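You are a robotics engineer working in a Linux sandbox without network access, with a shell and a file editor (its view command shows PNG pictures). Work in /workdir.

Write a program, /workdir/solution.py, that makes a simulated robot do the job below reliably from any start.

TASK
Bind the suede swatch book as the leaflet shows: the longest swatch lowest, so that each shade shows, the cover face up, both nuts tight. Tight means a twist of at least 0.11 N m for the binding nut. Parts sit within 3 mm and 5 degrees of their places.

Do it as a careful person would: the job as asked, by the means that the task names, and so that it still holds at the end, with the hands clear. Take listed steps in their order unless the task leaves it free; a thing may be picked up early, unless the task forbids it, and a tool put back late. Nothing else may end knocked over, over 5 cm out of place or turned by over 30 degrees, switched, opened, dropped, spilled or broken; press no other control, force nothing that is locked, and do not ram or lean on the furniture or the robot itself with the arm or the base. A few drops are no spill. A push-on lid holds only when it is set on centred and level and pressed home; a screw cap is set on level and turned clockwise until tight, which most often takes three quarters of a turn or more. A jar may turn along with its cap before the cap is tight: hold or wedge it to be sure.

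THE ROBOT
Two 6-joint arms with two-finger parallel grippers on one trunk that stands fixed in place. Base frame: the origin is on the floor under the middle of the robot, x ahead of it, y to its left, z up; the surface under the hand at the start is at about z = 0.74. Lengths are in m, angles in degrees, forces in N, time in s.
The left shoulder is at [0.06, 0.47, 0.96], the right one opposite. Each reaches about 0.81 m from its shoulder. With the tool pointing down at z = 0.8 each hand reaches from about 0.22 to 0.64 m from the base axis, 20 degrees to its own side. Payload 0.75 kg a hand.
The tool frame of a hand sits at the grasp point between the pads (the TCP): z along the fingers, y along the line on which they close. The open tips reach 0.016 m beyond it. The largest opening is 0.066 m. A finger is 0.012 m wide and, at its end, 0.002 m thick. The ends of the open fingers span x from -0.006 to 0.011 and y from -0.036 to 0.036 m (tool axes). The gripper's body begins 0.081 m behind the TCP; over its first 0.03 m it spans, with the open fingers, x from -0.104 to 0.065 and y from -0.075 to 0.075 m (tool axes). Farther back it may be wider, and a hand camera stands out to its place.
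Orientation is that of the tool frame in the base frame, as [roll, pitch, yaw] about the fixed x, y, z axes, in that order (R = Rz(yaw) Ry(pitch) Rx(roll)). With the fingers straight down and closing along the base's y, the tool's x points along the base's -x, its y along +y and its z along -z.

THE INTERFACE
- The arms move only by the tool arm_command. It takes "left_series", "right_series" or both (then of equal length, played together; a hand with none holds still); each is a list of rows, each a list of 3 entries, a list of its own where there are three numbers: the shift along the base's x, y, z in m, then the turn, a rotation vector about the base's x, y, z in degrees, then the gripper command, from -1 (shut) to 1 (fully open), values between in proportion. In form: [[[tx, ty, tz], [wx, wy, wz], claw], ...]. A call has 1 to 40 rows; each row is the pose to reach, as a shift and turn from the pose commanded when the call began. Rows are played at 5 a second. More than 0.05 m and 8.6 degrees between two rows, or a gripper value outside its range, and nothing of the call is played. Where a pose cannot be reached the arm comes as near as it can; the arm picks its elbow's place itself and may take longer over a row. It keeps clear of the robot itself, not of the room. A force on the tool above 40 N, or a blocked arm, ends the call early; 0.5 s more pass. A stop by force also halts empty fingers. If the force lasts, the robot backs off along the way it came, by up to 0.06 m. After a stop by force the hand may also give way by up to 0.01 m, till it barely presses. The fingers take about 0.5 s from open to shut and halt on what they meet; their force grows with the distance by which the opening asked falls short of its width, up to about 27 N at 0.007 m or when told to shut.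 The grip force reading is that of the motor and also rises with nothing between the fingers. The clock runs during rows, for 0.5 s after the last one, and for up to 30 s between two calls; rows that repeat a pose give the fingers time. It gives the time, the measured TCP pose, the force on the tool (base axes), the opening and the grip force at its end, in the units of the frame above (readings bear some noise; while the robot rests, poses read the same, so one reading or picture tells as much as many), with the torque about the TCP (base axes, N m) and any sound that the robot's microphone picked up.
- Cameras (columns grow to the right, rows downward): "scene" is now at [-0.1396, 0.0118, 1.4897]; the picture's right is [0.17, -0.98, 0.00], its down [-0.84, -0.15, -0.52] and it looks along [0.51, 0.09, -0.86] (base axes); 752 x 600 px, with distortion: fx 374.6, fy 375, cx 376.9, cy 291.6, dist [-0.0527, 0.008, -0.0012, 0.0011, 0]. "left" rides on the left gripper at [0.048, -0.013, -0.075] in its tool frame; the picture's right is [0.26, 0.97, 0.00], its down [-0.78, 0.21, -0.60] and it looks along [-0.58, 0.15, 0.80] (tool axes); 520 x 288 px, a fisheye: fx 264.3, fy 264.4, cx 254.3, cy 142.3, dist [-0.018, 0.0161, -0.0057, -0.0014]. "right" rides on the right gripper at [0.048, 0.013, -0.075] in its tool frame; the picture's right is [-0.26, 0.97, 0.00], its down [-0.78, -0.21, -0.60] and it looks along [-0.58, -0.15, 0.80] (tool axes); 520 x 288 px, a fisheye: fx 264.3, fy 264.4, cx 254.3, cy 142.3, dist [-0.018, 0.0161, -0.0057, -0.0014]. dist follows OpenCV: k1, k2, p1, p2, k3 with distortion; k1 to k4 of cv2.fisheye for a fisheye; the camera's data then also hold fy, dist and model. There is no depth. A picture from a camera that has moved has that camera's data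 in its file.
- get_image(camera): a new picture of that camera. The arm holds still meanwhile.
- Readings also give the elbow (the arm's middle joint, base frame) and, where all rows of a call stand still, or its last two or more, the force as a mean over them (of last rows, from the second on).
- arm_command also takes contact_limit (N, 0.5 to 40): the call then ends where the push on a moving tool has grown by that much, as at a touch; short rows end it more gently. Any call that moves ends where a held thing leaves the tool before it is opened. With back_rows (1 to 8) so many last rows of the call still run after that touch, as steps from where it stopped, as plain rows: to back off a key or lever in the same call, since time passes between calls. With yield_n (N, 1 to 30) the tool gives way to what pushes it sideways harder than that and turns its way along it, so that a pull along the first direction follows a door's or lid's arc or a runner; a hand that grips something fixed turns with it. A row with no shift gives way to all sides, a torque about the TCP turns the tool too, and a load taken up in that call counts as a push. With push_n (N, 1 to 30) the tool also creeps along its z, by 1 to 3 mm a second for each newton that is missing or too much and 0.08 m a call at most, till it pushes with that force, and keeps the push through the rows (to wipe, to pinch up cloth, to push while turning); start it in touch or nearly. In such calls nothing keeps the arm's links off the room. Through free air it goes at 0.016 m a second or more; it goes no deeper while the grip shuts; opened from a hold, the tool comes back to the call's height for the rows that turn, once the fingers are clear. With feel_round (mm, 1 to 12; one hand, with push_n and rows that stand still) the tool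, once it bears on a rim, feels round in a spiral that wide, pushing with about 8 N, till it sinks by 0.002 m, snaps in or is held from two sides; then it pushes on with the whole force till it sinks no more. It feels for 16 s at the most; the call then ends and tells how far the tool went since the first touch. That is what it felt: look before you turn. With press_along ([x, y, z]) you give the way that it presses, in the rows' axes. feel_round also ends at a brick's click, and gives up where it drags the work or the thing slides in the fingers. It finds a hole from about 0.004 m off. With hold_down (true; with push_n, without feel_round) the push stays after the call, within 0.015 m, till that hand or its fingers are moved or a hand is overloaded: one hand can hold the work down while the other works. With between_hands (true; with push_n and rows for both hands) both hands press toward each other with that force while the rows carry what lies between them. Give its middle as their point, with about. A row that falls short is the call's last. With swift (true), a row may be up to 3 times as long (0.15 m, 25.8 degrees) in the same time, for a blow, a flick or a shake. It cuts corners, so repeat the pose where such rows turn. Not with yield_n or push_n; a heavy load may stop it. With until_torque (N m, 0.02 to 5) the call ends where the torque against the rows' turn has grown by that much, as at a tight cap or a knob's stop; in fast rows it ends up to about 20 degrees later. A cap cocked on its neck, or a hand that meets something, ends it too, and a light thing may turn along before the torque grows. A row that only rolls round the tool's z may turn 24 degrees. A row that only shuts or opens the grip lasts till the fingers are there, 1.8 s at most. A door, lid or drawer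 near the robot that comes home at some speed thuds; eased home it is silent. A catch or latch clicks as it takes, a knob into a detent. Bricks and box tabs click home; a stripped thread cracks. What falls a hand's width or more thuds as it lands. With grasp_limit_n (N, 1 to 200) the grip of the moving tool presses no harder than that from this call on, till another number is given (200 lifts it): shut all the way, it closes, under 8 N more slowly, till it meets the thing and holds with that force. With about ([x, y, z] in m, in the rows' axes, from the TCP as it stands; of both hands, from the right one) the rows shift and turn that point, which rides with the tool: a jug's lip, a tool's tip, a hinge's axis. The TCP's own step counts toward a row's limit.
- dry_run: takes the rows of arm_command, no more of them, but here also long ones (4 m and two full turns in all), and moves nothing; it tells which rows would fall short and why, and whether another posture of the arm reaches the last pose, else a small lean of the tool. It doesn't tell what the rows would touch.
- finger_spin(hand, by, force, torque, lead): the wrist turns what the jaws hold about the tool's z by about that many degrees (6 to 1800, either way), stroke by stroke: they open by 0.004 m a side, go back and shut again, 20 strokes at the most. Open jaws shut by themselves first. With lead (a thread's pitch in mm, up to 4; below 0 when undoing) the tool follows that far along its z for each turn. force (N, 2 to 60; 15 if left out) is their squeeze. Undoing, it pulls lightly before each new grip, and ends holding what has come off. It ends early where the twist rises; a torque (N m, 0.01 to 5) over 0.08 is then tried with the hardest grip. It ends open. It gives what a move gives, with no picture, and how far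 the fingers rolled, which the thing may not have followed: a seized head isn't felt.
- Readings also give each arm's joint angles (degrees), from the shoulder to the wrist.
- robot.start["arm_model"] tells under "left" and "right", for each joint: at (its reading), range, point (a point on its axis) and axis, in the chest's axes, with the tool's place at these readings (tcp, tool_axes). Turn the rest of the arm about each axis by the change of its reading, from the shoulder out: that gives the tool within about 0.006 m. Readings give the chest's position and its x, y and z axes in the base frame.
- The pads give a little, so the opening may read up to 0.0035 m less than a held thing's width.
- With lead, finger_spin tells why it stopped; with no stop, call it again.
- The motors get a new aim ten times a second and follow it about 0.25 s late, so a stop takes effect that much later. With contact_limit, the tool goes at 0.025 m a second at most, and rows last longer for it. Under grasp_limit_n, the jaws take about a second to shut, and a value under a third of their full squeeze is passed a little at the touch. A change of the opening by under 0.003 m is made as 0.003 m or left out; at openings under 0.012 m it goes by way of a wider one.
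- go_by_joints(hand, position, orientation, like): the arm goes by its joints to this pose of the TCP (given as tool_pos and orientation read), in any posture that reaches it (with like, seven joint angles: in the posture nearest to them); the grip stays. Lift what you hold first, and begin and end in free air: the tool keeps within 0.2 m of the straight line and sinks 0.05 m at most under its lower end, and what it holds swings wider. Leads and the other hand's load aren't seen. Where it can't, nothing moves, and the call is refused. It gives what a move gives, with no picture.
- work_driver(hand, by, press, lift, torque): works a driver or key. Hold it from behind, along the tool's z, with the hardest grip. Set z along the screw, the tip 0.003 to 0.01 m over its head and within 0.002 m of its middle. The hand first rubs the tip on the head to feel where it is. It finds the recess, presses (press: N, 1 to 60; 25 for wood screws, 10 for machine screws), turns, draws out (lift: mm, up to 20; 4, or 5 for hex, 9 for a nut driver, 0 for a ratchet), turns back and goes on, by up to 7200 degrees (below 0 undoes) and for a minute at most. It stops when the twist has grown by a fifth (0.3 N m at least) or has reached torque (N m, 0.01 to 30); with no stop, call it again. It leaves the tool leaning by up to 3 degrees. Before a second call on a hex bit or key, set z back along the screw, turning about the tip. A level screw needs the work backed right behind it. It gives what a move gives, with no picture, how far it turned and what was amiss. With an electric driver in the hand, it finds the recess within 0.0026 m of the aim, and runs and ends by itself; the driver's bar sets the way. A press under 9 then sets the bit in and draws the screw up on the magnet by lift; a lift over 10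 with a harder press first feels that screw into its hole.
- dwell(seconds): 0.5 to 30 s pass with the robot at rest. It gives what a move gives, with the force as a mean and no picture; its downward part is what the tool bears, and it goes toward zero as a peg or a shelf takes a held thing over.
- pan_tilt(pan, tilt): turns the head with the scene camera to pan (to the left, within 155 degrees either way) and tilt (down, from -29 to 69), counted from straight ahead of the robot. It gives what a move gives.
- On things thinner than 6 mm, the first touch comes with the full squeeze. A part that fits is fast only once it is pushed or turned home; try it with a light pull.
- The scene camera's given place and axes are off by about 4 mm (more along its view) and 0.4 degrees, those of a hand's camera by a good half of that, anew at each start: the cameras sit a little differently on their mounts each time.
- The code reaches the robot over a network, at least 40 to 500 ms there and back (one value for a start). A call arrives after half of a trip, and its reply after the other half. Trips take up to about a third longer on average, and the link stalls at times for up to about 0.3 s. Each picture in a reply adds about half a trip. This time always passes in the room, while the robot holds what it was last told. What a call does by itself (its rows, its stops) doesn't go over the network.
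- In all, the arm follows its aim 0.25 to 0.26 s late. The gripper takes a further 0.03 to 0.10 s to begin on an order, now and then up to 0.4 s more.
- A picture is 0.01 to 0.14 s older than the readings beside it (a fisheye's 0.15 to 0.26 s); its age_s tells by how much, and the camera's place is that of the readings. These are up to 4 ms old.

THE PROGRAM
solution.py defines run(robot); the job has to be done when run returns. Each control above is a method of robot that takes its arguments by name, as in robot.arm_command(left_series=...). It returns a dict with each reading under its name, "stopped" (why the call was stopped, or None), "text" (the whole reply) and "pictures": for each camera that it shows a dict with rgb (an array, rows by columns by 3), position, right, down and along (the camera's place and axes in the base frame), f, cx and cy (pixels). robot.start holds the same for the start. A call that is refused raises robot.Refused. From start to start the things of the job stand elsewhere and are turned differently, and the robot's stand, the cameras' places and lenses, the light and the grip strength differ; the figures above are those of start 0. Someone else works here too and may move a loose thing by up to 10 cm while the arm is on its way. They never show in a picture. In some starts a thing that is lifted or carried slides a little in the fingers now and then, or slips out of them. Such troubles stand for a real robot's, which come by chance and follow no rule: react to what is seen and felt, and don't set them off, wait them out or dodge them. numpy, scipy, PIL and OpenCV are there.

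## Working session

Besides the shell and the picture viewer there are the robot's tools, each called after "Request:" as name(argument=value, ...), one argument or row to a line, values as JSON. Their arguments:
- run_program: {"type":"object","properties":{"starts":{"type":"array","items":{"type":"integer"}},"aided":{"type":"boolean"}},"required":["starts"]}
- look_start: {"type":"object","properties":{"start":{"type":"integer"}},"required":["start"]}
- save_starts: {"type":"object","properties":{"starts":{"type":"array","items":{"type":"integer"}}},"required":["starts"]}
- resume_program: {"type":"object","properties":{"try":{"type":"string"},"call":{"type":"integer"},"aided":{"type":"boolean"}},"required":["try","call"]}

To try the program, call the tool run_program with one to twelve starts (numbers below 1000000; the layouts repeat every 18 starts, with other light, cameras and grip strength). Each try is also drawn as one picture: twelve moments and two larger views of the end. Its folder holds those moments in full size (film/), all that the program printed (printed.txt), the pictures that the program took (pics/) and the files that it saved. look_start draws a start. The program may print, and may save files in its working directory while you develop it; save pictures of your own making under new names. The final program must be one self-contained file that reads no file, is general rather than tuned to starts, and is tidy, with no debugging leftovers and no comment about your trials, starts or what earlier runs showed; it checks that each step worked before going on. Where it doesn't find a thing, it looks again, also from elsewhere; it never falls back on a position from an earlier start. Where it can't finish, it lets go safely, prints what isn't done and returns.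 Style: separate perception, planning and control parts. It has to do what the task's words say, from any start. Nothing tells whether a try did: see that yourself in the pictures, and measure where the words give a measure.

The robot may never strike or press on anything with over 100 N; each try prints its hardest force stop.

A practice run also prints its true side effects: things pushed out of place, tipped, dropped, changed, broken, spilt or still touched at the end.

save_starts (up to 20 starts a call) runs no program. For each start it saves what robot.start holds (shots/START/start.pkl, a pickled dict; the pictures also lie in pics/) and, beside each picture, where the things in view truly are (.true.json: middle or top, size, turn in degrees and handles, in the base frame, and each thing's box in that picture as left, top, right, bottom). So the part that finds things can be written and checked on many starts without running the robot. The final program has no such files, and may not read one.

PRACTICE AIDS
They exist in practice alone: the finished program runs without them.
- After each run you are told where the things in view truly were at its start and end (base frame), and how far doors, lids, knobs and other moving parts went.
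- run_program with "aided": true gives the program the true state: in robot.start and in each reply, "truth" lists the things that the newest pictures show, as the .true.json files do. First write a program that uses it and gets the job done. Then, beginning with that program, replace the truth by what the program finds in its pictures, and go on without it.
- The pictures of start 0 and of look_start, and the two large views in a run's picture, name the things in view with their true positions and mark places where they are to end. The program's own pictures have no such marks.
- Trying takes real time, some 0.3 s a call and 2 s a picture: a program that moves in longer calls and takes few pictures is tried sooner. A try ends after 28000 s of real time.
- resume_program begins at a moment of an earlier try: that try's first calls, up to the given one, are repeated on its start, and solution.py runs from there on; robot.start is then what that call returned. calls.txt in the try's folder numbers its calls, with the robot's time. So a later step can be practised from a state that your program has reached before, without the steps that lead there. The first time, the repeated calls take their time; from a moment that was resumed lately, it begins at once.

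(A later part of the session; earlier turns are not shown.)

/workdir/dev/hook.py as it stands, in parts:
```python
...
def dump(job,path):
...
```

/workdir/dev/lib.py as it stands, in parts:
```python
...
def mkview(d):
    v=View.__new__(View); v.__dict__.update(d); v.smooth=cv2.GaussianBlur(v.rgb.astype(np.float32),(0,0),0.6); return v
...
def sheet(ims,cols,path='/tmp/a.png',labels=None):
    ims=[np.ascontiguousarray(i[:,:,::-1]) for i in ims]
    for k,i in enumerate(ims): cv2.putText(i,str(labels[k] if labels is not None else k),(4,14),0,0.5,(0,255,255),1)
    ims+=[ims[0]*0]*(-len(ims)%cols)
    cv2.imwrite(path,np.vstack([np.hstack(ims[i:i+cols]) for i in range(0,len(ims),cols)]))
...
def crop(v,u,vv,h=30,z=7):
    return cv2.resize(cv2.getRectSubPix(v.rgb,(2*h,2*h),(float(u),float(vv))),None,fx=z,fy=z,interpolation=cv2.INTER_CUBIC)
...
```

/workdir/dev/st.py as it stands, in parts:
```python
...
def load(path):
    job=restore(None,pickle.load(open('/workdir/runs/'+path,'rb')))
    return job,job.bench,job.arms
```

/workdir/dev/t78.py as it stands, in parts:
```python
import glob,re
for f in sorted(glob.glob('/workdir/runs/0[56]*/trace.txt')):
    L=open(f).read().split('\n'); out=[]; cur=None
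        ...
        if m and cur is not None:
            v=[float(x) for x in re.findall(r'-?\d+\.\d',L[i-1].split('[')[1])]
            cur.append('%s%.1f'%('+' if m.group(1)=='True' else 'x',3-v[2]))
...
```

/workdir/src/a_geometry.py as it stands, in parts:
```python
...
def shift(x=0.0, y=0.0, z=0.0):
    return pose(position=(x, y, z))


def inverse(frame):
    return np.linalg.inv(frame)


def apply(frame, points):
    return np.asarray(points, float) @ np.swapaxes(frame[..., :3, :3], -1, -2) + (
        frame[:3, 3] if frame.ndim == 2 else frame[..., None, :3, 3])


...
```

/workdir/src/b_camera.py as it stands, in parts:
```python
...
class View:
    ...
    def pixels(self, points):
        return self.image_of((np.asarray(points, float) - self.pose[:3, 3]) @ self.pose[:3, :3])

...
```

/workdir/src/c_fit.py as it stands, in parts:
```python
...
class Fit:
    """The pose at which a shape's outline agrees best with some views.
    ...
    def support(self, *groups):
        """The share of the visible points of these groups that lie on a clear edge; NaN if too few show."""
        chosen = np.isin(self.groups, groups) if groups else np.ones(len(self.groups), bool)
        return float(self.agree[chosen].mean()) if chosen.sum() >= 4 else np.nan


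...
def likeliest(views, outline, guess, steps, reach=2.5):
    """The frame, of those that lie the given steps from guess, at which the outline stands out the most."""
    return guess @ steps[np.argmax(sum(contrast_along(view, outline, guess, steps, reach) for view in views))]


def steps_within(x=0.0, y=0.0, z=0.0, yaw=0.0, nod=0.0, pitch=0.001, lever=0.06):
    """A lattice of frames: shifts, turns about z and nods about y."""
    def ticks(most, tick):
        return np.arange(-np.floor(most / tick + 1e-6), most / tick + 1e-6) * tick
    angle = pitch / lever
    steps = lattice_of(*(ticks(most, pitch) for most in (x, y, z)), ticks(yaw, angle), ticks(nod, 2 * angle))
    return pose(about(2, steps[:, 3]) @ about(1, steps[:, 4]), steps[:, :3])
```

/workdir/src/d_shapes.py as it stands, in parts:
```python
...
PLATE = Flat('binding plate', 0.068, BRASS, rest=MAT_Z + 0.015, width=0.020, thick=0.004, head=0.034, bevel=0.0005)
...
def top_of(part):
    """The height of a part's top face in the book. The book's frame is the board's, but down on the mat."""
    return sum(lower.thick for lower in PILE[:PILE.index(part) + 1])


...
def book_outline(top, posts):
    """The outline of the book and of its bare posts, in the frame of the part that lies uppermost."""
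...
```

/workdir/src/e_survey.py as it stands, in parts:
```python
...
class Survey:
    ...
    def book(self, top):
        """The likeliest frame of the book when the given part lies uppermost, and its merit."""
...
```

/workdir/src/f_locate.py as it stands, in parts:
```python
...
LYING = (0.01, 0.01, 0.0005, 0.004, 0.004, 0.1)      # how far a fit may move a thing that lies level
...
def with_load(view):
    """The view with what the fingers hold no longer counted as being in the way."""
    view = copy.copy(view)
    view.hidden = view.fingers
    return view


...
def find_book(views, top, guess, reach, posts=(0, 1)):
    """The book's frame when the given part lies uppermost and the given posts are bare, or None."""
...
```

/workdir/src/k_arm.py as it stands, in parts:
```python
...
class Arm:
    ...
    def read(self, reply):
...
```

```bash
cd /workdir && awk '/===== _fasten1/{f=1} f' runs/064_start236/trace.txt | head -105 | cut -c1-200
```

```text
===== _fasten1 t=1056.5
take right t=1056 stretch 0.347
  find_nut v133  [ 1.7 -1.3 -0.0 -0.0  0.0 -0.0] 0.69 0.68 nan nan nan nan
  find_nut v134  [-0.1  0.0  0.0 -0.0  0.0 -0.0] 0.64 0.60 nan nan nan nan
    glide z9.0 [ 2.3 -0.2  1.8 -0.2 -0.8 -0.2] F [-1.6 -0.3  2.7]
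    glide z4.0 [ 0.9  0.5 -0.5  0.1 -0.5  0.0] F [-3.5 -2.5  1.8]
    glide z0.0 [-0.0  0.6  0.2  0.0 -0.4  0.1] F [-2.6 -0.1  1.7]
  find_nut v135  [ 0.8  0.8 -0.0  0.0 -0.0 -0.0] 0.60 0.48 nan nan nan nan
lay_down right t=1077 stretch 0.538
  find_nut v136  [ 0.5 -0.4 -0.1  0.0 -0.0 -0.0] 0.66 0.57 nan nan nan nan
    glide z8.0 [ 1.9 -1.2  1.3 -0.3 -0.6 -0.3] F [0.3 0.5 2.6]
    glide z3.0 [ 0.1 -0.3 -0.5 -0.1 -0.4  0.1] F [-1.5 -1.2  1.8]
    glide z0.0 [ 0.0  0.0  2.0 -0.0 -0.4  0.2] F [-2.6 -3.8  4.2]
hold_book
    glide z24.5 [-1.3  0.1  0.8 -0.2 -0.4 -0.0] F [-0.6 -1.2  3.2]
    glide z18.5 [-2.2  0.1  0.6 -0.3 -0.6  0.0] F [-2.6 -2.9  2.9]
    glide z14.5 [ 2.0 -0.1 -0.8 -0.4  0.4 -0.2] F [-0.7 -1.0  2.0]
take left t=1048 stretch 0.346
  find_nut v138  [-0.8 -0.4  0.0 -0.0 -0.0  0.0] 0.69 0.72 nan nan nan nan
  find_nut v139  [-0.1 -0.2  0.0 -0.0 -0.0  0.0] 0.77 0.83 nan nan nan nan
    glide z9.0 [ 1.2 -0.8  1.0  0.1 -0.4  0.3] F [-2.0  2.0  1.8]
    glide z4.0 [ 0.0  0.5 -2.0  0.5  0.0  0.1] F [-2.5  4.2  3.6]
    glide z0.0 [ 0.3 -0.2 -0.1  0.3 -0.1  0.1] F [-2.2  2.8  3.1]
  find_nut v140  [-0.3 -0.2 -0.0  0.0 -0.0 -0.0] 0.84 0.76 nan nan nan nan
start_on_post
  find_book v141 binding plate [-0.4 -0.2  0.0  0.0  0.0  0.8] 0.75 0.75 0.85 0.79 nan 0.26
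_enter_post
  find_nut v142  [-0.0  0.1  0.0  0.0 -0.0 -0.0] 0.89 0.52 nan nan nan nan
    glide z56.8 [ 0.3 -1.6  1.2 -0.0 -0.1  0.1] F [-1.6  2.5  2.2]
    glide z51.8 [-0.1 -0.1 -1.2  0.6  0.0 -0.1] F [-3.9  4.4  0.7]
    glide z47.8 [-0.3 -0.1  0.3  0.6  0.1  0.0] F [-2.0  2.0  2.0]
    glide z42.8 [-0.4 -0.8  3.0  0.5  0.1 -0.0] F [-3.4  3.6  6.1]
 -> _enter_post False
  find_book v143 binding plate [ 0.3  0.0  0.0  0.0  0.0 -0.3] 0.81 0.80 0.84 0.70 nan 0.50
_enter_post
  find_nut v144  [-0.5 -1.0 -0.1  0.0 -0.0 -0.0] 0.76 0.61 nan nan nan nan
    glide z56.8 [-0.3  0.1  0.4  0.2  0.1 -0.2] F [-2.7  2.2  2.5]
    glide z51.8 [-0.0  1.0 -0.8  0.6  0.1  0.1] F [-4.3  4.2  2.8]
    glide z47.8 [-0.2  0.3 -0.1  0.6  0.1 -0.1] F [-5.2  5.6  3.5]
    glide z42.8 [-0.3 -0.4  5.2  0.4  0.1 -0.0] F [-4.8  6.4  8.4]
 -> _enter_post False
  find_book v145 binding plate [0.2 0.2 0.0 0.0 0.0 0.0] 0.83 0.81 0.85 0.75 nan 0.46
_enter_post
  find_nut v146  [-0.1 -1.2 -0.0  0.0 -0.0 -0.0] 0.81 0.31 nan nan nan nan
    glide z56.8 [-0.5 -2.8  1.9 -0.2 -0.2  0.0] F [0.3 0.6 1.3]
    glide z51.8 [-0.4 -1.2  0.8  0.4 -0.3 -0.0] F [-1.5  1.6  1.9]
    glide z47.8 [-0.3 -1.2  1.4  0.5 -0.2 -0.0] F [-2.8  2.8  4.9]
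    glide z56.8 [-1.2  0.2 -0.5  0.5 -0.0  0.1] F [-2.6  2.8  1.5]
    glide z51.8 [-0.8  0.7 -1.4  0.8 -0.1  0.1] F [-2.8  3.2  0.8]
    glide z47.8 [-0.8 -0.0  1.4  0.6 -0.1  0.1] F [-5.4  3.9  4.4]
    glide z42.8 [-0.9 -1.4  5.9  0.4 -0.1  0.0] F [-7.4  7.4 11.8]
 -> _enter_post False
  find_book v147 binding plate [ 0.2  0.5  0.0  0.0  0.0 -0.1] 0.77 0.81 0.85 0.76 nan 0.53
_enter_post
  find_nut v148  [ 0.7  0.3 -0.0  0.0 -0.0 -0.0] 0.76 0.27 nan nan nan nan
    glide z56.8 [ 0.3 -0.9  0.1  0.2 -0.0  0.1] F [-1.7  1.9  1.9]
    glide z51.8 [ 0.4 -1.9  0.9  0.0 -0.1  0.1] F [-1.3  0.3  1.6]
    glide z47.8 [ 0.3 -0.7  0.7  0.4  0.0 -0.2] F [-4.1  4.6  3.5]
    glide z42.8 [ 0.5 -1.3  5.6  0.3 -0.0  0.2] F [-2.4  3.5 10.2]
 -> _enter_post False
  find_book v149 binding plate [0.0 0.1 0.0 0.0 0.0 0.0] 0.78 0.82 0.87 0.75 nan 0.38
_enter_post
  find_nut v150  [ 0.6 -0.2 -0.0  0.0 -0.0 -0.0] 0.79 0.29 nan nan nan nan
    glide z56.8 [ 0.2  1.7 -2.7  0.9  0.2 -0.1] F [-2.7  3.3  0.8]
    glide z51.8 [ 0.3  0.4 -0.8  0.7  0.2 -0.0] F [-2.0  2.6  2.2]
    glide z47.8 [ 0.3 -0.5  0.7  0.5  0.1 -0.0] F [-2.1  1.7  2.8]
    glide z42.8 [ 0.3 -1.9  5.7  0.2  0.1 -0.0] F [-3.0  3.1  8.8]
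 -> _enter_post False
  SETBACK the nut does not go onto the post
 ! start_on_post Setback('the nut does not go onto the post')
##### afresh t=1224.5 back 366 104 763 y-103 t0; brown 367 106 748 y-102 t0; red 367 112 751 y-102 t0; orange 370 118 755 y-103 t0; beige 370 123 758 y-103 t0; green 372 130 762 y-103 t0; blue 373 136
lay_down left t=1224 stretch 0.466
  find_nut v151  NONE 0.39 0.45 nan nan nan nan
  SETBACK the nut is askew in the hand
    glide z8.0 [ 0.2 -1.1 -0.6 -0.2 -0.0 -0.1] F [-4.2  4.1  2.2]
    glide z3.0 [ 0.4 -1.0 -0.2 -0.2 -0.1 -0.1] F [-3.7  4.2  3.6]
    glide z0.0 [-0.7 -0.0  2.6 -0.1  0.1 -0.1] F [-6.7  5.9  6.7]
  survey v152 binding 0.77 nuts 0.98
stock book [ 382.0  148.0 -103.7] nuts [446.0 144.0]
  find_book v154 binding plate [-0.4  0.6  0.0  0.0  0.0 -0.1] 0.62 0.71 0.58 0.78 nan nan
  find_nut_on_post v154  NONE 0.17 0.34 nan nan nan nan
hold_book
    glide z24.5 [-3.6  1.5  1.1 -0.1 -0.8  0.4] F [-3.8 -4.7  3.9]
    glide z18.5 [ 1.2  0.6 -0.8 -0.1  0.3 -0.0] F [-0.6 -0.6  2.4]
    glide z14.5 [ 0.5  0.0 -0.9 -0.0  0.1 -0.1] F [-2.9 -3.9  4.8]
take left t=1306 stretch 0.347
  find_nut v158  [ 0.1 -0.1 -0.0 -0.0  0.0 -0.0] 0.84 0.82 nan nan nan nan
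  find_nut v159  [-0.0 -0.0 -0.0 -0.0  0.0 -0.0] 0.83 0.72 nan nan nan nan
    glide z9.0 [ 2.0 -1.2  0.5  0.1 -0.7  0.2] F [-1.5  2.4  1.5]
    glide z4.0 [ 0.6 -0.6 -0.6  0.3 -0.3 -0.0] F [-3.8  2.4  2.5]
    glide z-0.0 [-0.3  0.2 -1.5  0.5 -0.1 -0.0] F [-6.0  5.1  3.7]
  find_nut v160  [-1.2 -0.0  0.0 -0.0  0.0 -0.0] 0.89 0.65 nan nan nan nan
start_on_post
  find_book v161 binding plate [-0.0 -0.5  0.0  0.0  0.0  0.3] 0.81 0.81 0.86 0.75 nan 0.38
_enter_post
  find_nut v162  [-0.1 -0.2  0.0 -0.0  0.0 -0.0] 0.87 0.61 nan nan nan nan
    glide z56.8 [ 1.2  0.5  0.4 -0.1  0.3 -0.1] F [-2.6  2.3  1.1]
    glide z51.8 [ 1.6  0.7  1.2 -0.1  0.3 -0.1] F [-1.3  2.1  1.9]
    glide z47.8 [ 0.8  0.5 -0.1 -0.2  0.6 -0.1] F [-1.5  2.5  2.7]
    glide z56.8 [ 0.4  0.2  0.3 -0.0  0.2 -0.1] F [-2.8  2.6  2.7]
    glide z51.8 [ 0.2  0.1 -0.7 -0.1  0.5 -0.1] F [-2.5  4.3  1.0]
    glide z47.8 [-0.5 -0.0 -0.2 -0.2  0.8  0.3] F [-3.1  4.2  2.0]
    glide z42.8 [-0.0  0.0  3.0 -0.2  0.7  0.0] F [-4.3  4.9  6.2]
 -> _enter_post False
  find_book v163 binding plate [0.1 0.4 0.0 0.0 0.0 0.1] 0.69 0.80 0.88 0.76 nan 0.53
```

```bash
cd /workdir/dev && cat > t81.py <<'E'
from lib import *
ims=[];labs=[]
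for run,ns in (('064_start236',(140,142,144,146,148,150)),('064_start239',(156,158,159,160,161,162))):
    L=pickle.load(open(f'/workdir/runs/{run}/log.pkl','rb')); V={e[2]['n']:e for e in L if e[0]=='view'}; F={e[2]:e for e in L if e[0]=='find' and e[1]=='find_nut'}
    for n in ns:
        v=mkview(V[n][2]); tool=V[n][3]; c=v.pixels(apply(tool,[[0.003,0,0.013]]))[0]
        ims.append(crop(v,c[0],c[1],50,4)); labs.append('%s v%d w%.1f'%(run[-3:],n,V[n][4]*1000))
        if n in F and F[n][4] is not None: print(run,n,(inverse(tool)@F[n][4])[:3,3]*1000)
sheet(ims,4,labels=labs)
E
python t81.py
```

```text
064_start236 140 [  1.53   0.14  18.08]
064_start236 142 [  1.46   0.09  18.05]
064_start236 144 [ 2.56 -0.04 18.11]
064_start236 146 [ 3.69 -0.48 18.15]
064_start236 148 [ 3.11 -0.46 18.18]
064_start236 150 [ 3.03 -0.60 18.21]
064_start239 156 [ 3.28 -0.09 17.92]
064_start239 158 [ 4.90 -0.37 17.96]
064_start239 160 [ 5.12 -0.61 18.00]
```

View /tmp/a.png

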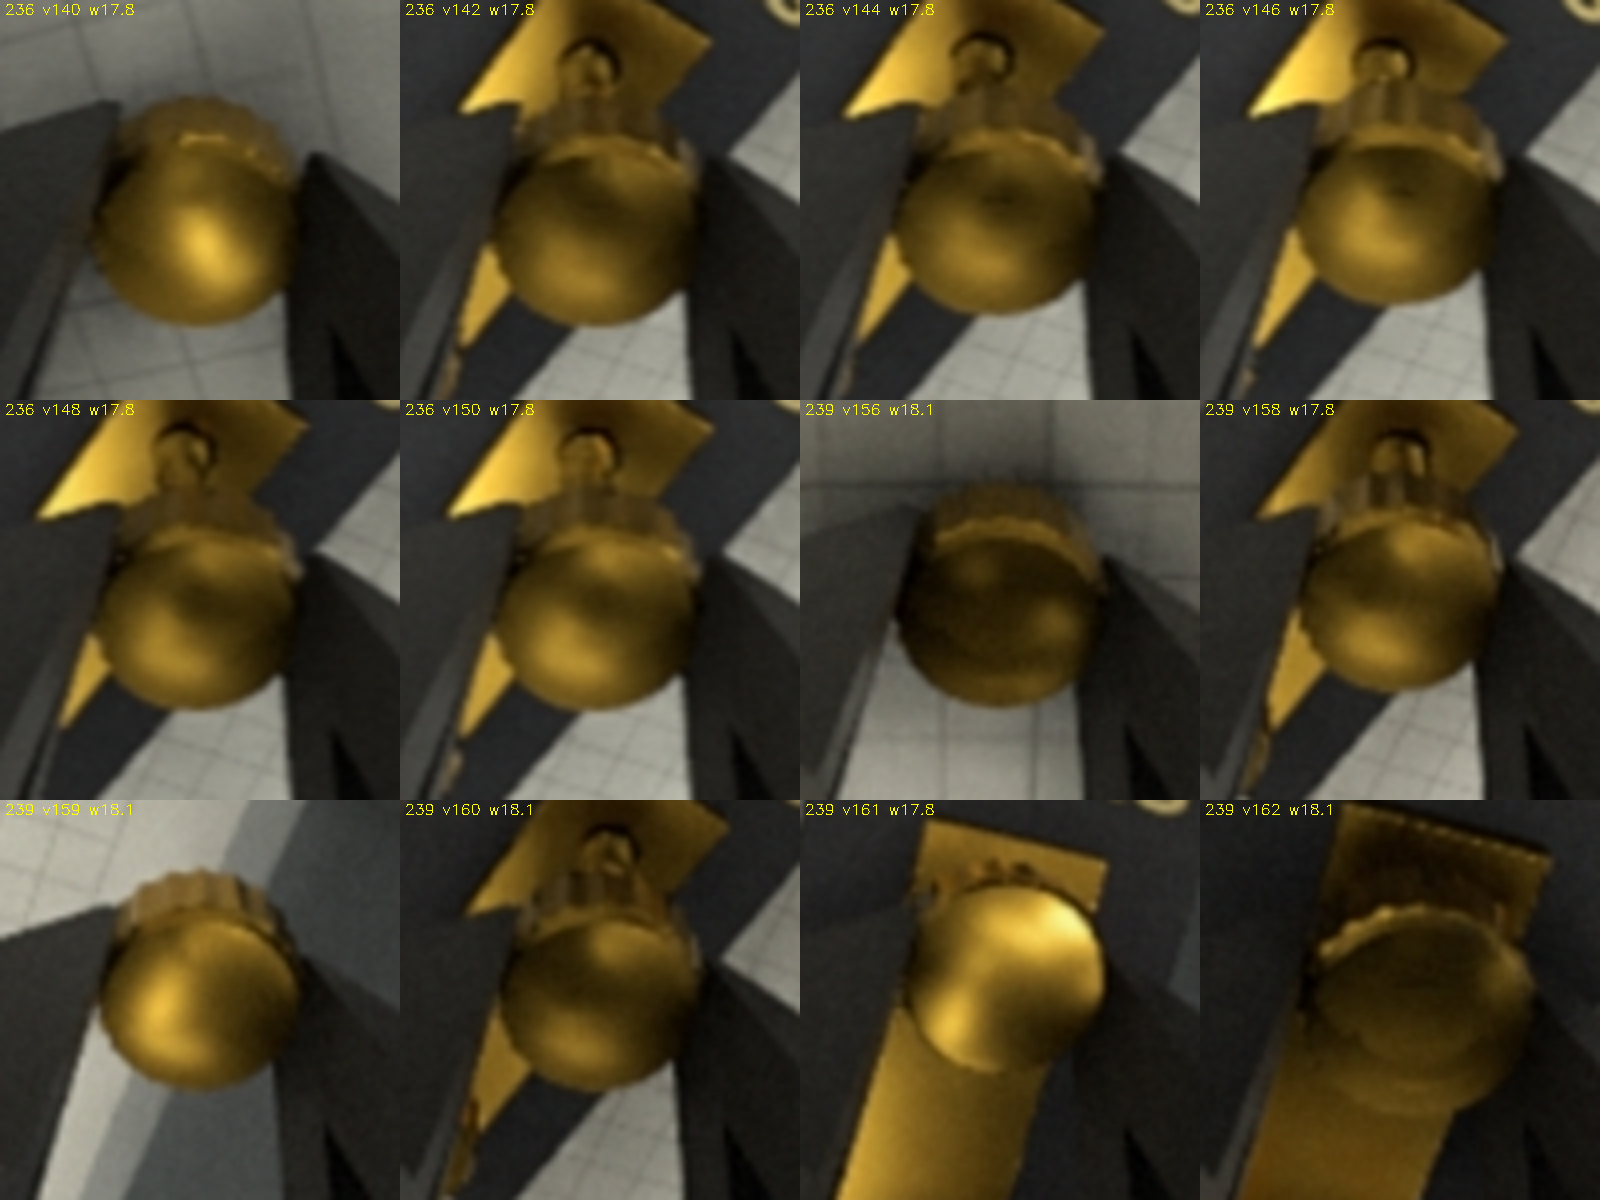

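```bash
cd /workdir/dev && cat src_dummy 2>/dev/null; cat ../src/c_fit.py; cat > t82.py <<'E'
from lib import *
import re
# collect, for each nut taken to a post: the grasp view, and per attempt the side view, the over-post view, the depth
cases=[]
for f in sorted(glob.glob('/workdir/runs/0[56]*/trace.txt')):
    run=f.split('/')[-2]
    if run<'055': continue
    L=open(f).read().split('\n'); cur=None; mine=[]
    for i,l in enumerate(L):
        if l.startswith('start_on_post'):
            m=re.match(r'  find_nut v(\d+)',L[i-1]); cur=dict(run=run,grasp=int(m.group(1)),tries=[]) if m else None
            if cur: mine.append(cur)
        if l=='_enter_post' and cur:
            s=re.match(r'  find_book v(\d+)',L[i-1]); o=re.match(r'  find_nut v(\d+)',L[i+1]); cur['tries'].append(dict(side=s and int(s.group(1)),over=o and int(o.group(1)),depth=None))
        if l.startswith(' -> _enter_post ') and cur:
            cur['tries'][-1]['depth']=3-float(re.findall(r'-?\d+\.\d',L[i-1].split('[')[1])[2]); cur['tries'][-1]['ok']='True' in l
    if not mine: continue
    G=pickle.load(open(f.replace('trace.txt','log.pkl'),'rb')); V={e[2]['n']:e for e in G if e[0]=='view'}; F={e[2]:e for e in G if e[0]=='find' and e[1]=='find_nut'}; B={e[2]:e for e in G if e[0]=='find' and e[1]=='find_book'}
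    for c in mine:
        c['V']={n:V[n] for n in [c['grasp']]+[t[k] for t in c['tries'] for k in ('side','over') if t[k] is not None]+[t['over']+1 for t in c['tries'][-1:] if t['over'] and t['over']+1 in V]}
        c['F']={n:F[n][4] for n in c['V'] if n in F}; c['B']={n:B[n][4] for n in c['V'] if n in B}
    cases+=mine
pickle.dump(cases,open('/tmp/nutcases.pkl','wb')); print(len(cases))
E
time python t82.py
```

```text
# ======================================================================================
# Perception: fitting the outlines of known shapes to pictures
# ======================================================================================

def stroke(start, end, outward, group, weight=1.0, spacing=0.002):
    """Points along a straight edge. A row holds place, direction, outward side, weight and group."""
    start, end = np.asarray(start, float), np.asarray(end, float)
    length = np.linalg.norm(end - start)
    count = max(3, int(length / spacing))
    places = start + (end - start) * ((np.arange(count) + 0.5) / count)[:, None]
    return np.hstack([places, np.tile([*(end - start) / length, *outward, weight, group], (count, 1))])


def arc(centre, radius, angles, group, weight=1.0, hole=False):
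    """Points along a level circle, in the form that stroke gives."""
    out = np.stack([np.cos(angles), np.sin(angles), 0 * angles], 1)
    return np.hstack([np.asarray(centre) + radius * out, np.cross([0, 0, 1], out), -out if hole else out,
                      np.tile([weight, group], (len(angles), 1))])


def cylinder(eye, centre, radius, top, foot, group):
    """The outline of an upright cylinder as it is seen from eye."""
    toward = np.arctan2(eye[1] - centre[1], eye[0] - centre[0])
    half = np.arccos(min(1.0, radius / np.hypot(eye[0] - centre[0], eye[1] - centre[1])))
    count = int(10 + 1400 * radius)
    rows = [arc((*centre, top), radius, toward + np.linspace(half, 2 * np.pi - half, count), group)]
    if half > 0.6:
        for angle in (toward - half, toward + half):
            out = np.array([np.cos(angle), np.sin(angle), 0])
            rows.append(stroke((*centre, foot) + radius * out, (*centre, top) + radius * out, out, group))
    return np.vstack(rows)


def nearest_edges(view, pixels, normals, span):
    """How far along its normal each pixel's likeliest edge lies, and how clear that edge is (0 to 1)."""
    offsets = np.arange(-span - 1, span + 1.01, 0.5)
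    line = pixels[:, None] + normals[:, None] * offsets[:, None]
    side = normals[:, None, ::-1] * [0.8, -0.8]
    profile = (view.sample(line - side) + view.sample(line) + view.sample(line + side)) / 3
    slope = np.linalg.norm(profile[:, 2:] - profile[:, :-2], axis=2)
    before, here, after = slope[:, :-2], slope[:, 1:-1], slope[:, 2:]
    contrast = here / (profile[:, 2:-2].mean(2) + 40)
    clear = contrast ** 2 / (contrast ** 2 + 0.06 ** 2) * ((here >= before) & (here > after))
    offsets = offsets[2:-2]
    best = np.arange(len(pixels)), np.argmax(clear * contrast ** 0.35 * np.exp(-(offsets / span) ** 2), 1)
    fine = 0.25 * (after - before)[best] / np.maximum((2 * here - before - after)[best], 1e-6)
    return offsets[best[1]] + np.clip(fine, -0.25, 0.25), clear[best]


class Fit:
    """The pose at which a shape's outline agrees best with some views.

    outline(eye) gives the rows of the outline seen from eye, in the shape's frame; spread
    is how far the pose may be off along and about the axes of that frame.
    """

    def __init__(self, views, outline, guess, spread, spans=(6, 4, 3, 2, 2)):
        self.frame = guess
        prior = np.diag(1 / np.asarray(spread, float) ** 2)
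        for span in spans:
            found = [self._matches(view, outline, span) for view in views]
            slopes, misses, clear, weights, groups = (np.concatenate(part) for part in zip(*found))
            off, step = gap(inverse(guess) @ self.frame, np.eye(4)), np.zeros(6)
            for scale in (span, span / 2, span / 4, span / 4):
                trust = weights * clear / (1 + ((misses - slopes @ step) / scale) ** 2) ** 2 / 0.5 ** 2
                step = np.linalg.solve((slopes.T * trust) @ slopes + prior, (slopes.T * trust) @ misses - prior @ off)
            self.frame = self.frame @ nudged(np.eye(4), step)
        self.groups = groups.astype(int)
        self.agree = clear * np.exp(-((misses - slopes @ step) / 0.9) ** 2)

    def _matches(self, view, outline, span):
        rows = outline(apply(inverse(self.frame), view.pose[:3, 3]))
        rows = rows[view.shows(view.pixels(apply(self.frame, rows[:, :3])), span + 1)]
        places, tiny = rows[:, :3], 1e-5
        pixels = view.pixels(apply(self.frame, places))
        beside = [view.pixels(apply(self.frame, places + tiny * axis)) for axis in np.eye(3)]
        moved = (np.stack(beside, 2) - pixels[..., None]) / tiny
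        normals = np.einsum('nij,nj->ni', moved, rows[:, 3:6])[:, ::-1] * [1, -1]
        normals /= np.linalg.norm(normals, axis=1, keepdims=True) + 1e-9
        slope = np.einsum('ni,nij->nj', normals, moved)
        outward = np.where((slope * rows[:, 6:9]).sum(1, keepdims=True) < 0, -1, 1)
        misses, clear = nearest_edges(view, pixels, normals * outward, span)
        return np.hstack([slope, np.cross(places, slope)]) * outward, misses, clear, rows[:, 9], rows[:, 10]

    def support(self, *groups):
        """The share of the visible points of these groups that lie on a clear edge; NaN if too few show."""
        chosen = np.isin(self.groups, groups) if groups else np.ones(len(self.groups), bool)
        return float(self.agree[chosen].mean()) if chosen.sum() >= 4 else np.nan


def contrast_along(view, outline, guess, steps, reach):
    """For each step away from guess, how unlike the colours are that the outline parts there."""
    rows = outline(apply(inverse(guess), view.pose[:3, 3]))
    rows = rows[np.argsort(rows[:, 10], kind='stable')][::1 + len(rows) // 160]
    centre = view.pixels(apply(guess, rows[:, :3]))
    normals = (view.pixels(apply(guess, rows[:, :3] + 1e-5 * rows[:, 3:6])) - centre)[:, ::-1] * [1, -1]
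    normals *= reach / (np.linalg.norm(normals, axis=1, keepdims=True) + 1e-12)
    pixels = view.pixels(apply(guess @ steps, rows[:, :3]))
    first, second = view.sample(pixels + normals), view.sample(pixels - normals)
    contrast = np.linalg.norm(first - second, axis=2) / ((first + second).mean(2) / 2 + 40)
    seen = view.shows(pixels) * rows[:, 9]
    return (seen * contrast / (contrast + 0.2)).sum(1) / (seen.sum(1) + 0.1 * rows[:, 9].sum())


def likeliest(views, outline, guess, steps, reach=2.5):
    """The frame, of those that lie the given steps from guess, at which the outline stands out the most."""
    return guess @ steps[np.argmax(sum(contrast_along(view, outline, guess, steps, reach) for view in views))]


def steps_within(x=0.0, y=0.0, z=0.0, yaw=0.0, nod=0.0, pitch=0.001, lever=0.06):
    """A lattice of frames: shifts, turns about z and nods about y."""
    def ticks(most, tick):
        return np.arange(-np.floor(most / tick + 1e-6), most / tick + 1e-6) * tick
    angle = pitch / lever
    steps = lattice_of(*(ticks(most, pitch) for most in (x, y, z)), ticks(yaw, angle), ticks(nod, 2 * angle))
    return pose(about(2, steps[:, 3]) @ about(1, steps[:, 4]), steps[:, :3])
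90
real	0m13.809s
user	0m0.960s
sys	0m2.935s
```

```bash
cd /workdir/dev && cat > t83.py <<'E'
from lib import *
cases=pickle.load(open('/tmp/nutcases.pkl','rb'))
def slide(v,guess,outline=nut_outline):
    v=with_load(v)
    g=likeliest([v],outline,guess@shift(z=-.002),steps_within(0,0,.005,pitch=.001))
    fit=Fit([v],outline,g,(.0001,.0002,.004,.003,.003,1e-4),(4,3,2,2))
    return -(inverse(guess)@fit.frame)[2,3]*1000,fit.support()
for c in cases:
    V=c['V']; g=c['grasp']
    if c['F'].get(g) is None: continue
    H=inverse(V[g][3])@c['F'][g]
    out='%s g%.1f'%(c['run'].replace('_start','/'),slide(mkview(V[g][2]),V[g][3]@H)[0])
    for t in c['tries']:
        if t['depth'] is None: continue
        s=[slide(mkview(V[n][2]),V[n][3]@H)[0] if n is not None else np.nan for n in (t['side'],t['over'])]
        F=c['F'].get(t['over']); dx=np.nan if F is None else (inverse(V[t['over']][3])@F-H)[0,3]*1000
        out+=' | s%.1f o%.1f dx%.1f %s%.1f'%(*s,dx,'+' if t['ok'] else 'X',t['depth'])
    print(out)
E
time python t83.py
```

```text
055/16 g-0.0 | s-0.0 o0.0 dx0.1 +2.1
055/16 g0.0 | s0.2 o0.1 dx0.1 X-0.4 | s0.1 o0.1 dx-0.1 +1.9
055/3 g-0.0 | s-0.1 o-0.1 dx0.1 +1.8
055/3 g0.1 | s0.1 o-0.1 dx0.0 +1.7
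055/6 g0.0 | s0.2 o-0.0 dx0.1 +2.2
055/6 g-0.1 | s0.0 o-0.1 dx0.1 +2.3
055/7 g-0.0 | s0.1 o0.0 dx0.0 X1.2 | s0.6 o0.5 dx0.4 X-1.2 | s0.5 o0.5 dx0.3 +1.7
055/8 g-0.0 | s0.0 o-0.0 dx0.0 +2.3
055/8 g0.1 | s-0.0 o-0.1 dx-0.0 +2.0
058/10 g0.0 | s-0.1 o-0.0 dx-0.0 +2.5
058/10 g-0.0 | s0.0 o-0.1 dx-0.1 +1.6
058/11 g0.0 | s-0.0 o-0.1 dx0.1 +2.0
058/11 g-0.0 | s0.0 o-0.0 dx-0.1 +2.2
058/12 g-0.1 | s-0.0 o-0.1 dx0.0 X1.2 | s1.3 o1.4 dx1.0 +1.3
058/12 g-0.1 | s0.0 o-0.1 dx0.1 +1.6
058/13 g-0.0 | s0.1 o0.1 dx-0.0 +2.2
058/13 g0.1 | s0.1 o0.1 dx0.0 +2.5
058/14 g0.2 | s0.0 o-0.0 dx0.0 +2.1
058/14 g0.1 | s0.2 o-0.2 dx0.0 +1.4
058/15 g-0.0 | s-0.0 o-0.0 dx-0.0 +2.3
058/15 g-0.0 | s0.0 o-0.2 dx-0.1 +1.8
058/17 g0.0 | s-0.0 o-0.1 dx-0.0 +2.5
058/17 g-0.1 | s0.0 o-0.2 dx-0.1 X0.4 | s-0.1 o-0.3 dx-0.0 +2.2
058/9 g0.1 | s0.2 o0.1 dx0.0 +1.9
058/9 g-0.0 | s0.0 o0.0 dx-0.0 X0.3 | s2.2 o2.2 dx1.3 X-1.6 | s2.2 o2.2 dx1.2 X-1.5 | s2.1 o2.2 dx1.2 X-1.6 | s2.1 o2.1 dx1.0 X-1.2
058/9 g-0.0 | s0.0 o0.0 dx-0.0 +2.4
059/200 g-0.1 | s0.1 o0.1 dx0.0 +2.5
059/200 g0.0 | s0.2 o0.1 dx0.0 +2.1
059/201 g-0.1 | s0.0 o-0.0 dx0.1 +2.7
059/201 g0.1 | s0.1 o-0.2 dx-0.2 +2.0
059/202 g0.1 | s0.1 o0.1 dx0.1 +2.7
059/202 g-0.0 | s0.1 o0.0 dx0.1 X0.3 | s0.1 o0.0 dx0.1 X-0.1 | s0.1 o0.0 dx0.1 X0.1 | s0.1 o-0.0 dx0.1 X-0.3 | s0.1 o-0.0 dx0.2 X0.0
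059/202 g0.0 | s0.0 o-0.1 dx-0.0 X0.2 | s0.1 o-0.2 dx-0.1 +2.3
059/203 g-0.0 | s0.0 o0.0 dx-0.0 X-0.2 | s-0.0 o0.0 dx-0.0 X-0.3 | s0.1 o0.0 dx-0.0 +2.0
059/203 g-0.0 | s0.0 o-0.1 dx-0.1 +2.0
059/204 g0.0 | s0.0 o-0.0 dx0.0 +1.6
059/204 g0.0 | s0.1 o-0.3 dx0.0 +1.6
059/205 g-0.0 | s-0.0 o-0.1 dx0.1 X0.0 | s-0.1 o-0.1 dx0.1 +2.0
059/205 g-0.0 | s0.1 o-0.0 dx-0.0 +2.3
059/206 g-0.1 | s-0.0 o-0.0 dx0.1 +2.1
059/206 g-0.1 | s0.0 o-0.1 dx-0.0 X-0.6 | s0.0 o-0.1 dx0.0 +2.1
059/207 g-0.0 | s-0.0 o-0.0 dx-0.0 X0.3 | s-0.1 o-0.1 dx-0.1 +2.5
059/207 g0.0 | s0.1 o-0.0 dx-0.1 +1.8
059/208 g0.0 | s-0.1 o0.1 dx0.1 +2.2
059/208 g0.0 | s1.1 o1.0 dx0.5 +1.3
059/209 g-0.0 | s0.5 o0.3 dx0.2 +1.9
059/209 g-0.0 | s0.1 o-0.1 dx-0.2 X0.0 | s-0.5 o-0.7 dx-0.4 +1.7
063/220 g0.0 | s0.0 o0.0 dx-0.1 +2.8
063/220 g-0.1 | s-0.2 o-0.3 dx-0.2 X0.2
063/220 g0.1 | s0.2 o-0.1 dx-0.1 +2.7
063/221 g-0.0 | s0.1 o-0.1 dx0.1 +1.5
063/221 g0.0 | s0.1 o-0.3 dx-0.1 X0.0 | s0.1 o-0.4 dx-0.1 X-0.4 | s0.1 o-0.4 dx-0.1 +1.8
063/222 g-0.2 | s-0.4 o-0.4 dx-0.1 X-0.7 | s-0.4 o-0.3 dx-0.1 X-0.6 | s-0.4 o-0.4 dx-0.0 X-0.5 | s-0.4 o-0.4 dx0.0 X-0.8 | s-0.4 o-0.4 dx-0.1 X-0.9
063/222 g-0.0 | s-0.0 o1.0 dx0.6 X0.7 | s1.0 o1.0 dx0.5 X1.2 | s1.2 o1.2 dx0.6 X1.0 | s1.2 o1.2 dx0.6 X1.0 | s1.3 o1.3 dx0.6 X-1.3
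063/222 g0.0 | s-0.0 o0.0 dx-0.0 X0.3 | s2.4 o2.5 dx1.5 X0.8
063/223 g-0.2 | s-0.2 onan dxnan +2.3
063/223 g-0.1 | s-0.1 onan dxnan +1.9
063/224 g0.0 | s-0.0 o-0.1 dx-0.1 +1.8
063/224 g0.0 | s0.1 o-0.2 dx-0.0 +1.8
063/225 g-0.2 | s-0.2 o-0.4 dx-0.2 X-0.5 | s-0.2 o-0.4 dx-0.1 X-0.6 | s-0.3 o-0.4 dx-0.1 X-0.6 | s-0.3 o-0.4 dx-0.0 X-0.4 | s-0.3 o-0.3 dx0.1 X-0.8
063/225 g-0.0 | s0.1 o0.1 dx-0.1 +2.2
063/225 g-0.1 | s-0.0 o-0.1 dx-0.0 +2.1
063/226 g-0.0 | s0.1 o0.1 dx0.0 X-0.4 | s0.1 o0.1 dx0.0 X0.7 | s-0.6 o-0.6 dx-0.4 +2.3
063/227 g-0.2 | s-0.2 o-0.2 dx-0.1 X-0.6 | s-0.2 o-0.2 dx-0.1 X-0.5 | s-0.3 o-0.4 dx-0.2 X-0.5 | s-0.4 o-0.3 dx-0.2 X-0.3 | s-0.4 o-0.4 dx-0.2 X-0.1
063/227 g0.0 | s0.1 o0.2 dx0.1 +1.8
063/227 g0.1
063/227 g0.0
063/227 g0.0 | s1.4 o1.2 dx0.8 X0.9 | s1.0 o0.9 dx0.5 X0.7 | s1.6 o1.5 dx0.8 X1.0 | s2.5 o2.3 dx1.5 X1.1 | s2.8 o2.6 dx1.7 +1.4
064/230 g0.2 | s0.0 o0.0 dx-0.0 +2.2
064/230 g-0.0 | s0.1 o-0.1 dx-0.1 +2.1
064/231 g0.0 | s0.1 o0.1 dx0.1 X-0.4 | s0.2 o0.1 dx0.0 +2.1
064/231 g0.1 | s0.1 o-0.0 dx-0.2 +1.1
064/232 g0.1 | s0.1 o0.1 dx-0.0 +2.4
064/232 g0.2 | s-0.0 o0.0 dx-0.0 +2.0
064/233 g-0.0 | s-0.1 o-0.1 dx-0.1 +2.5
064/233 g0.0 | s0.9 o0.9 dx0.6 X-0.8 | s0.9 o0.9 dx0.6 +1.5
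064/234 g0.0 | s0.0 o-0.0 dx-0.0 +2.4
064/234 g-0.0 | s0.1 o-0.0 dx-0.0 +2.1
064/235 g0.0 | s0.2 o-0.1 dx0.0 +2.1
064/235 g0.0 | s0.0 o-0.0 dx0.0 +2.4
064/236 g-0.1 | s0.0 o0.0 dx0.1 +3.1
064/236 g0.0 | s0.1 o-0.2 dx-0.1 X0.0 | s0.1 o1.6 dx1.0 X-2.2 | s3.5 o3.2 dx2.2 X-2.9 | s2.7 o2.4 dx1.6 X-2.6 | s2.7 o2.4 dx1.5 X-2.7
064/236 g-0.0 | s0.1 o-0.0 dx-0.0 X0.0 | s0.1 o0.0 dx0.0 +2.5
064/237 g-0.1 | s-0.1 o-0.1 dx0.1 +2.3
064/237 g0.0 | s-0.1 o-0.2 dx-0.0 +2.5
064/238 g0.0 | s0.1 o0.0 dx0.0 +2.4
064/238 g-0.1 | s0.1 o-0.0 dx0.0 X0.1 | s0.1 o-0.0 dx0.0 +2.4
064/239 g0.0
064/239 g0.0 | s-0.0 o-0.1 dx-0.1 +2.3
064/239 g0.0 | s2.9 o2.8 dx1.6 X-0.3 | s3.0 o2.9 dx1.8 X-2.5
real	0m2.636s
user	0m2.215s
sys	0m0.542s
```

```bash
cd /workdir && grep -n -B14 -A22 -m1 " -> _enter_post False" runs/063_start220/trace.txt | cut -c1-400; python - <<'E'
import re
L=open('/workdir/runs/064_start239/trace.txt').read().split('\n')
for l in L:
    if l.startswith('##### afresh t=16'): print(l[l.index('binding'):])
for l in L[307:345]: print(l[:60]+l[l.index('binding'):] if l.startswith('####') else l[:170])
E
```

```text
537-start_on_post
538-  find_book v146 binding plate [-0.2 -0.3  0.0  0.0  0.0  0.2] 0.74 0.64 0.89 0.74 nan 0.22
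539-_enter_post
540-  find_nut v147  [-0.2 -0.6  0.1 -0.0 -0.0 -0.0] 0.68 0.36 nan nan nan nan
541-    glide z56.8 [ 0.1 -1.3  0.4 -0.3  0.2 -0.0] F [-1.1  1.0  1.9]
542-    glide z51.8 [-2.0 -0.5 -1.4 -0.2  0.8 -0.2] F [-2.2  3.9  1.0]
543-    glide z47.8 [-1.4 -0.4 -0.2 -0.1  0.7  0.0] F [-0.4  1.8  1.0]
544-    glide z56.8 [-0.4 -0.3 -1.2 -0.1  0.4 -0.0] F [-1.4  2.3  1.6]
545-    glide z51.8 [ 0.6  0.5  1.0  0.1  0.2 -0.1] F [0.9 0.0 1.6]
546-    glide z47.8 [ 0.9  0.4  1.3  0.1  0.2 -0.1] F [ 1.0 -0.5  1.8]
547-    glide z56.8 [-1.0 -1.1 -2.0 -0.4  0.7 -0.1] F [-1.5  3.2  0.9]
548-    glide z51.8 [-0.1 -0.6  0.5 -0.3  0.5 -0.1] F [-0.2  0.2  1.8]
549-    glide z47.8 [ 0.3 -0.3  0.7 -0.1  0.3 -0.1] F [ 0.9 -1.5  2.9]
550-    glide z42.8 [ 0.7 -0.0  2.8 -0.1  0.2 -0.1] F [ 0.6 -0.8 10.5]
551: -> _enter_post False
552-  find_book v148 binding plate [ 0.3 -0.2  0.0  0.0  0.0  0.3] 0.71 0.58 0.82 0.80 nan 0.42
553-_enter_post
554-  find_nut v149  NONE 0.74 0.15 nan nan nan nan
555-  SETBACK the nut is askew in the hand
556- ! _enter_post Setback('the nut is askew in the hand')
557- ! start_on_post Setback('the nut is askew in the hand')
558-##### afresh t=1184.3 back 341 87 763 y-103 t0; brown 342 88 748 y-103 t0; red 343 94 751 y-103 t0; orange 345 100 755 y-102 t0; beige 346 105 758 y-102 t0; green 347 111 762 y-102 t0; blue 349 118 765 y-102 t0; grey 349 123 769 y-103 t0; front 351 129 772 y-102 t0; binding 353 138 776 y-103 t0; nut 348 115 811 y176 t180; nut 359 161 784 y-2 t0
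559-lay_down left t=1184 stretch 0.458
560-  find_nut v150  [ 0.1 -0.7  0.1 -0.0 -0.0  0.0] 0.66 0.63 nan nan nan nan
561-    glide z8.0 [-2.1  1.0 -1.8 -0.0  0.4 -0.1] F [-2.9  1.9  3.1]
562-    glide z3.0 [-0.5 -0.1 -1.3 -0.3 -0.0 -0.1] F [-1.6  1.4  2.0]
563-    glide z0.0 [-0.3 -0.0 -0.1 -0.3 -0.0 -0.1] F [-0.4  1.5  4.8]
564-  survey v151 binding 0.76 nuts 0.94
565-stock book [ 357.0  141.0 -103.7] nuts [414.0 146.0]
566-  find_book v153 binding plate [-0.8  1.4  0.0  0.0  0.0 -0.3] 0.79 0.61 0.64 0.80 nan nan
567-  find_nut_on_post v153  NONE 0.27 0.23 nan nan nan nan
568-  SETBACK the nut has moved
569-##### afresh t=1266.6 back 341 87 763 y-103 t0; brown 342 88 748 y-103 t0; red 343 95 751 y-103 t0; orange 345 100 755 y-102 t0; beige 346 106 758 y-102 t0; green 348 112 762 y-102 t0; blue 349 118 765 y-102 t0; grey 350 124 769 y-103 t0; front 351 130 772 y-102 t0; binding 353 139 776 y-103 t0; nut 458 231 746 y-92 t180; nut 359 161 784 y-2 t0
570-  survey v158 binding 0.77 nuts 0.92
571-stock book [ 357.0  141.0 -103.7] nuts [458.0 232.0]
572-  find_book v160 binding plate [-0.1 -0.1  0.0  0.0  0.0  0.0] 0.80 0.65 0.58 0.83 nan nan
573-  find_nut_on_post v160  NONE 0.20 0.23 nan nan nan nan
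binding 268 85 808 y-83 t13; nut 266 106 821 y-142 t13; nut 271 60 817 y-60 t14
binding 361 123 776 y165 t0; nut 384 116 784 y107 t0; nut 339 128 790 y-172 t0
hold_book
    glide z24.5 [-0.9 -0.2 -0.1 -0.1 -0.5 -0.2] F [-2.0 -2.7  2.7]
    glide z18.5 [ 0.0  1.1 -1.4 -0.4 -0.3 -0.0] F [-1.4 -1.0  2.6]
    glide z14.5 [ 1.5  1.2 -1.2 -0.6  0.2 -0.2] F [ 0.2 -0.3  3.2]
take left t=698 stretch 0.343
  find_nut v97  [-3.0 -0.1 -0.0 -0.0 -0.0  0.0] 0.80 0.83 nan nan nan nan
  find_nut v98  [-0.1  0.0 -0.0  0.0 -0.0 -0.0] 0.87 0.84 nan nan nan nan
    glide z8.9 [ 1.1 -2.2  0.7 -0.5 -0.4 -0.0] F [ 0.2 -1.1  2.7]
    glide z3.9 [-0.3 -0.3 -1.4 -0.1  0.1 -0.1] F [-1.8  2.2  2.6]
    glide z-0.1 [ 0.2 -1.0  0.5 -0.2 -0.1 -0.1] F [0.2 0.4 2.4]
  find_nut v99  [ 0.7 -0.9 -0.0  0.0  0.0  0.0] 0.91 0.81 nan nan nan nan
start_on_post
  SETBACK the left arm did not finish its move: stopped in row 5 (left hand): the held thing left the tool; the commanded pose is now the measured one
 ! start_on_post Setback('the left arm did not finish its move: stopped in row 5 (left hand): the held thing left the tool; the commanded pose is now the measured one')
##### afresh t=738.8 back 377 49 763 y-105 t0; brown 377 50 binding 390 100 775 y-104 t0; nut 360 205 746 y61 t0; nut 478 29 746 y-33 t0
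  survey v100 binding 0.77 nuts 0.89
stock book [ 393.0  102.0 -104.6] nuts [476.0  30.0] [364.0 204.0]
  find_book v102 binding plate [ 3.4 -0.1  0.0  0.0  0.0  0.8] 0.67 0.82 0.76 0.66 nan nan
  find_nut_on_post v102  NONE 0.31 0.23 nan nan nan nan
  find_nut_on_post v102  NONE 0.25 0.30 nan nan nan nan
hold_book
    glide z24.5 [ 2.3  1.0 -1.1 -0.2  0.5 -0.1] F [0.9 0.7 3.8]
    glide z18.5 [ 0.8  0.7  0.4 -0.2  0.4 -0.1] F [ 0.5 -0.1  3.0]
    glide z14.5 [ 1.7  0.3 -1.1 -0.1  0.4 -0.1] F [-1.8 -2.5  4.5]
take left t=825 stretch 0.343
  find_nut v108  [ 0.0 -0.1 -0.0  0.0 -0.0 -0.0] 0.82 0.83 nan nan nan nan
  find_nut v109  NONE 0.17 0.14 nan nan nan nan
  SETBACK the nut has moved
 ! take Setback('the nut has moved')
##### afresh t=852.3 back 377 47 763 y-105 t0; brown 377 49 binding 390 98 775 y-104 t0; nut 300 229 746 y51 t0; nut 478 29 746 y-33 t0
  survey v110 binding 0.77 nuts 0.82
stock book [ 392.0  100.0 -105.4] nuts [480.0  28.0] [300.0 226.0]
  find_book v112 binding plate [2.4 0.0 0.0 0.0 0.0 0.1] 0.71 0.80 0.75 0.67 nan nan
  find_nut_on_post v112  NONE 0.39 0.21 nan nan nan nan
  find_nut_on_post v112  NONE 0.28 0.30 nan nan nan nan
hold_book
    glide z24.5 [-2.6 -1.1  0.6  0.2 -0.4  0.5] F [-3.2 -4.0  1.9]
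    glide z18.5 [-0.6 -1.4  0.5  0.2  0.1  0.2] F [-2.9 -2.6  3.2]
```

```bash
cd /workdir/dev && cat > t84.py <<'E'
from lib import *
cases=pickle.load(open('/tmp/nutcases.pkl','rb')); res=[]
def sup(v,book,spread=LYING):
    fit=Fit([v],book_outline(PLATE,()),book@shift(z=top_of(PLATE)),spread,(5,4,3,2,2)); return fit
for c in cases:
    V=c['V']
    for t in c['tries']:
        if t['over'] is None or t['side'] is None or c['B'].get(t['side']) is None: continue
        v=mkview(V[t['over']][2]); book=c['B'][t['side']]
        b=find_book([v],PLATE,book,0.003,())
        fit=sup(v,book); up=sup(v,shift(z=-.02)@book); up2=sup(v,shift(z=.02)@book)
        b2=find_book([v],PLATE,book,0.003,()) if 0 else None
        w=copy.copy(v); w.pose=shift(z=.02)@v.pose       # as though the book had come up by 20 mm with the hand
        hb=find_book([w],PLATE,book,0.003,()); hf=sup(w,book)
        res.append((b is not None,np.nan if b is None else np.linalg.norm((b-book)[:2,3])*1000,fit.support(),hb is not None,np.nan if hb is None else np.linalg.norm((hb-book)[:2,3])*1000,hf.support(),up.support(),up2.support()))
        if b is None: print(c['run'],t['over'],[round(fit.support(k),2) for k in range(4)])
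r=np.array(res,float); print(len(r),'found',r[:,0].mean(),'offset',np.nanpercentile(r[:,1],[50,90,100]),'support',np.percentile(r[:,2],[0,5,50]))
print('raised: found',r[:,3].mean(),'offset',np.nanpercentile(r[:,4],[0,10,50]) if r[:,3].any() else '','support',np.percentile(r[:,5],[50,95,100]))
print('margin in place over 20 mm up',np.percentile(r[:,2]-r[:,7],[0,5,50]))
E
time python t84.py
```

```text
055_start3 108 [0.54, 0.65, nan, nan]
055_start7 133 [0.53, 0.79, nan, nan]
055_start7 135 [0.65, 0.88, nan, nan]
055_start7 137 [0.69, 0.87, nan, nan]
055_start8 133 [0.9, 0.79, nan, nan]
058_start12 151 [0.9, 0.6, nan, nan]
058_start12 153 [0.88, 0.54, nan, nan]
058_start14 113 [0.88, 0.74, nan, nan]
058_start14 141 [0.75, 0.68, 0.45, 0.03]
059_start201 99 [0.63, 0.55, nan, nan]
059_start206 102 [0.59, 0.54, nan, nan]
063_start222 145 [0.53, 0.81, nan, nan]
063_start222 147 [0.56, 0.87, nan, nan]
063_start222 149 [0.58, 0.82, nan, nan]
063_start222 151 [0.56, 0.74, nan, nan]
063_start222 153 [0.62, 0.87, nan, nan]
063_start222 167 [0.52, 0.83, nan, nan]
063_start222 169 [0.56, 0.88, nan, nan]
064_start237 110 [0.91, 0.74, nan, nan]
140 found 0.8642857142857143 offset [ 0.71  1.28  2.05] support [ 0.44  0.56  0.69]
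raised: found 0.4142857142857143 offset [ 0.52  0.97  1.85] support [ 0.29  0.47  0.55]
margin in place over 20 mm up [ 0.09  0.22  0.38]
real	0m5.743s
user	0m5.554s
sys	0m0.332s
```

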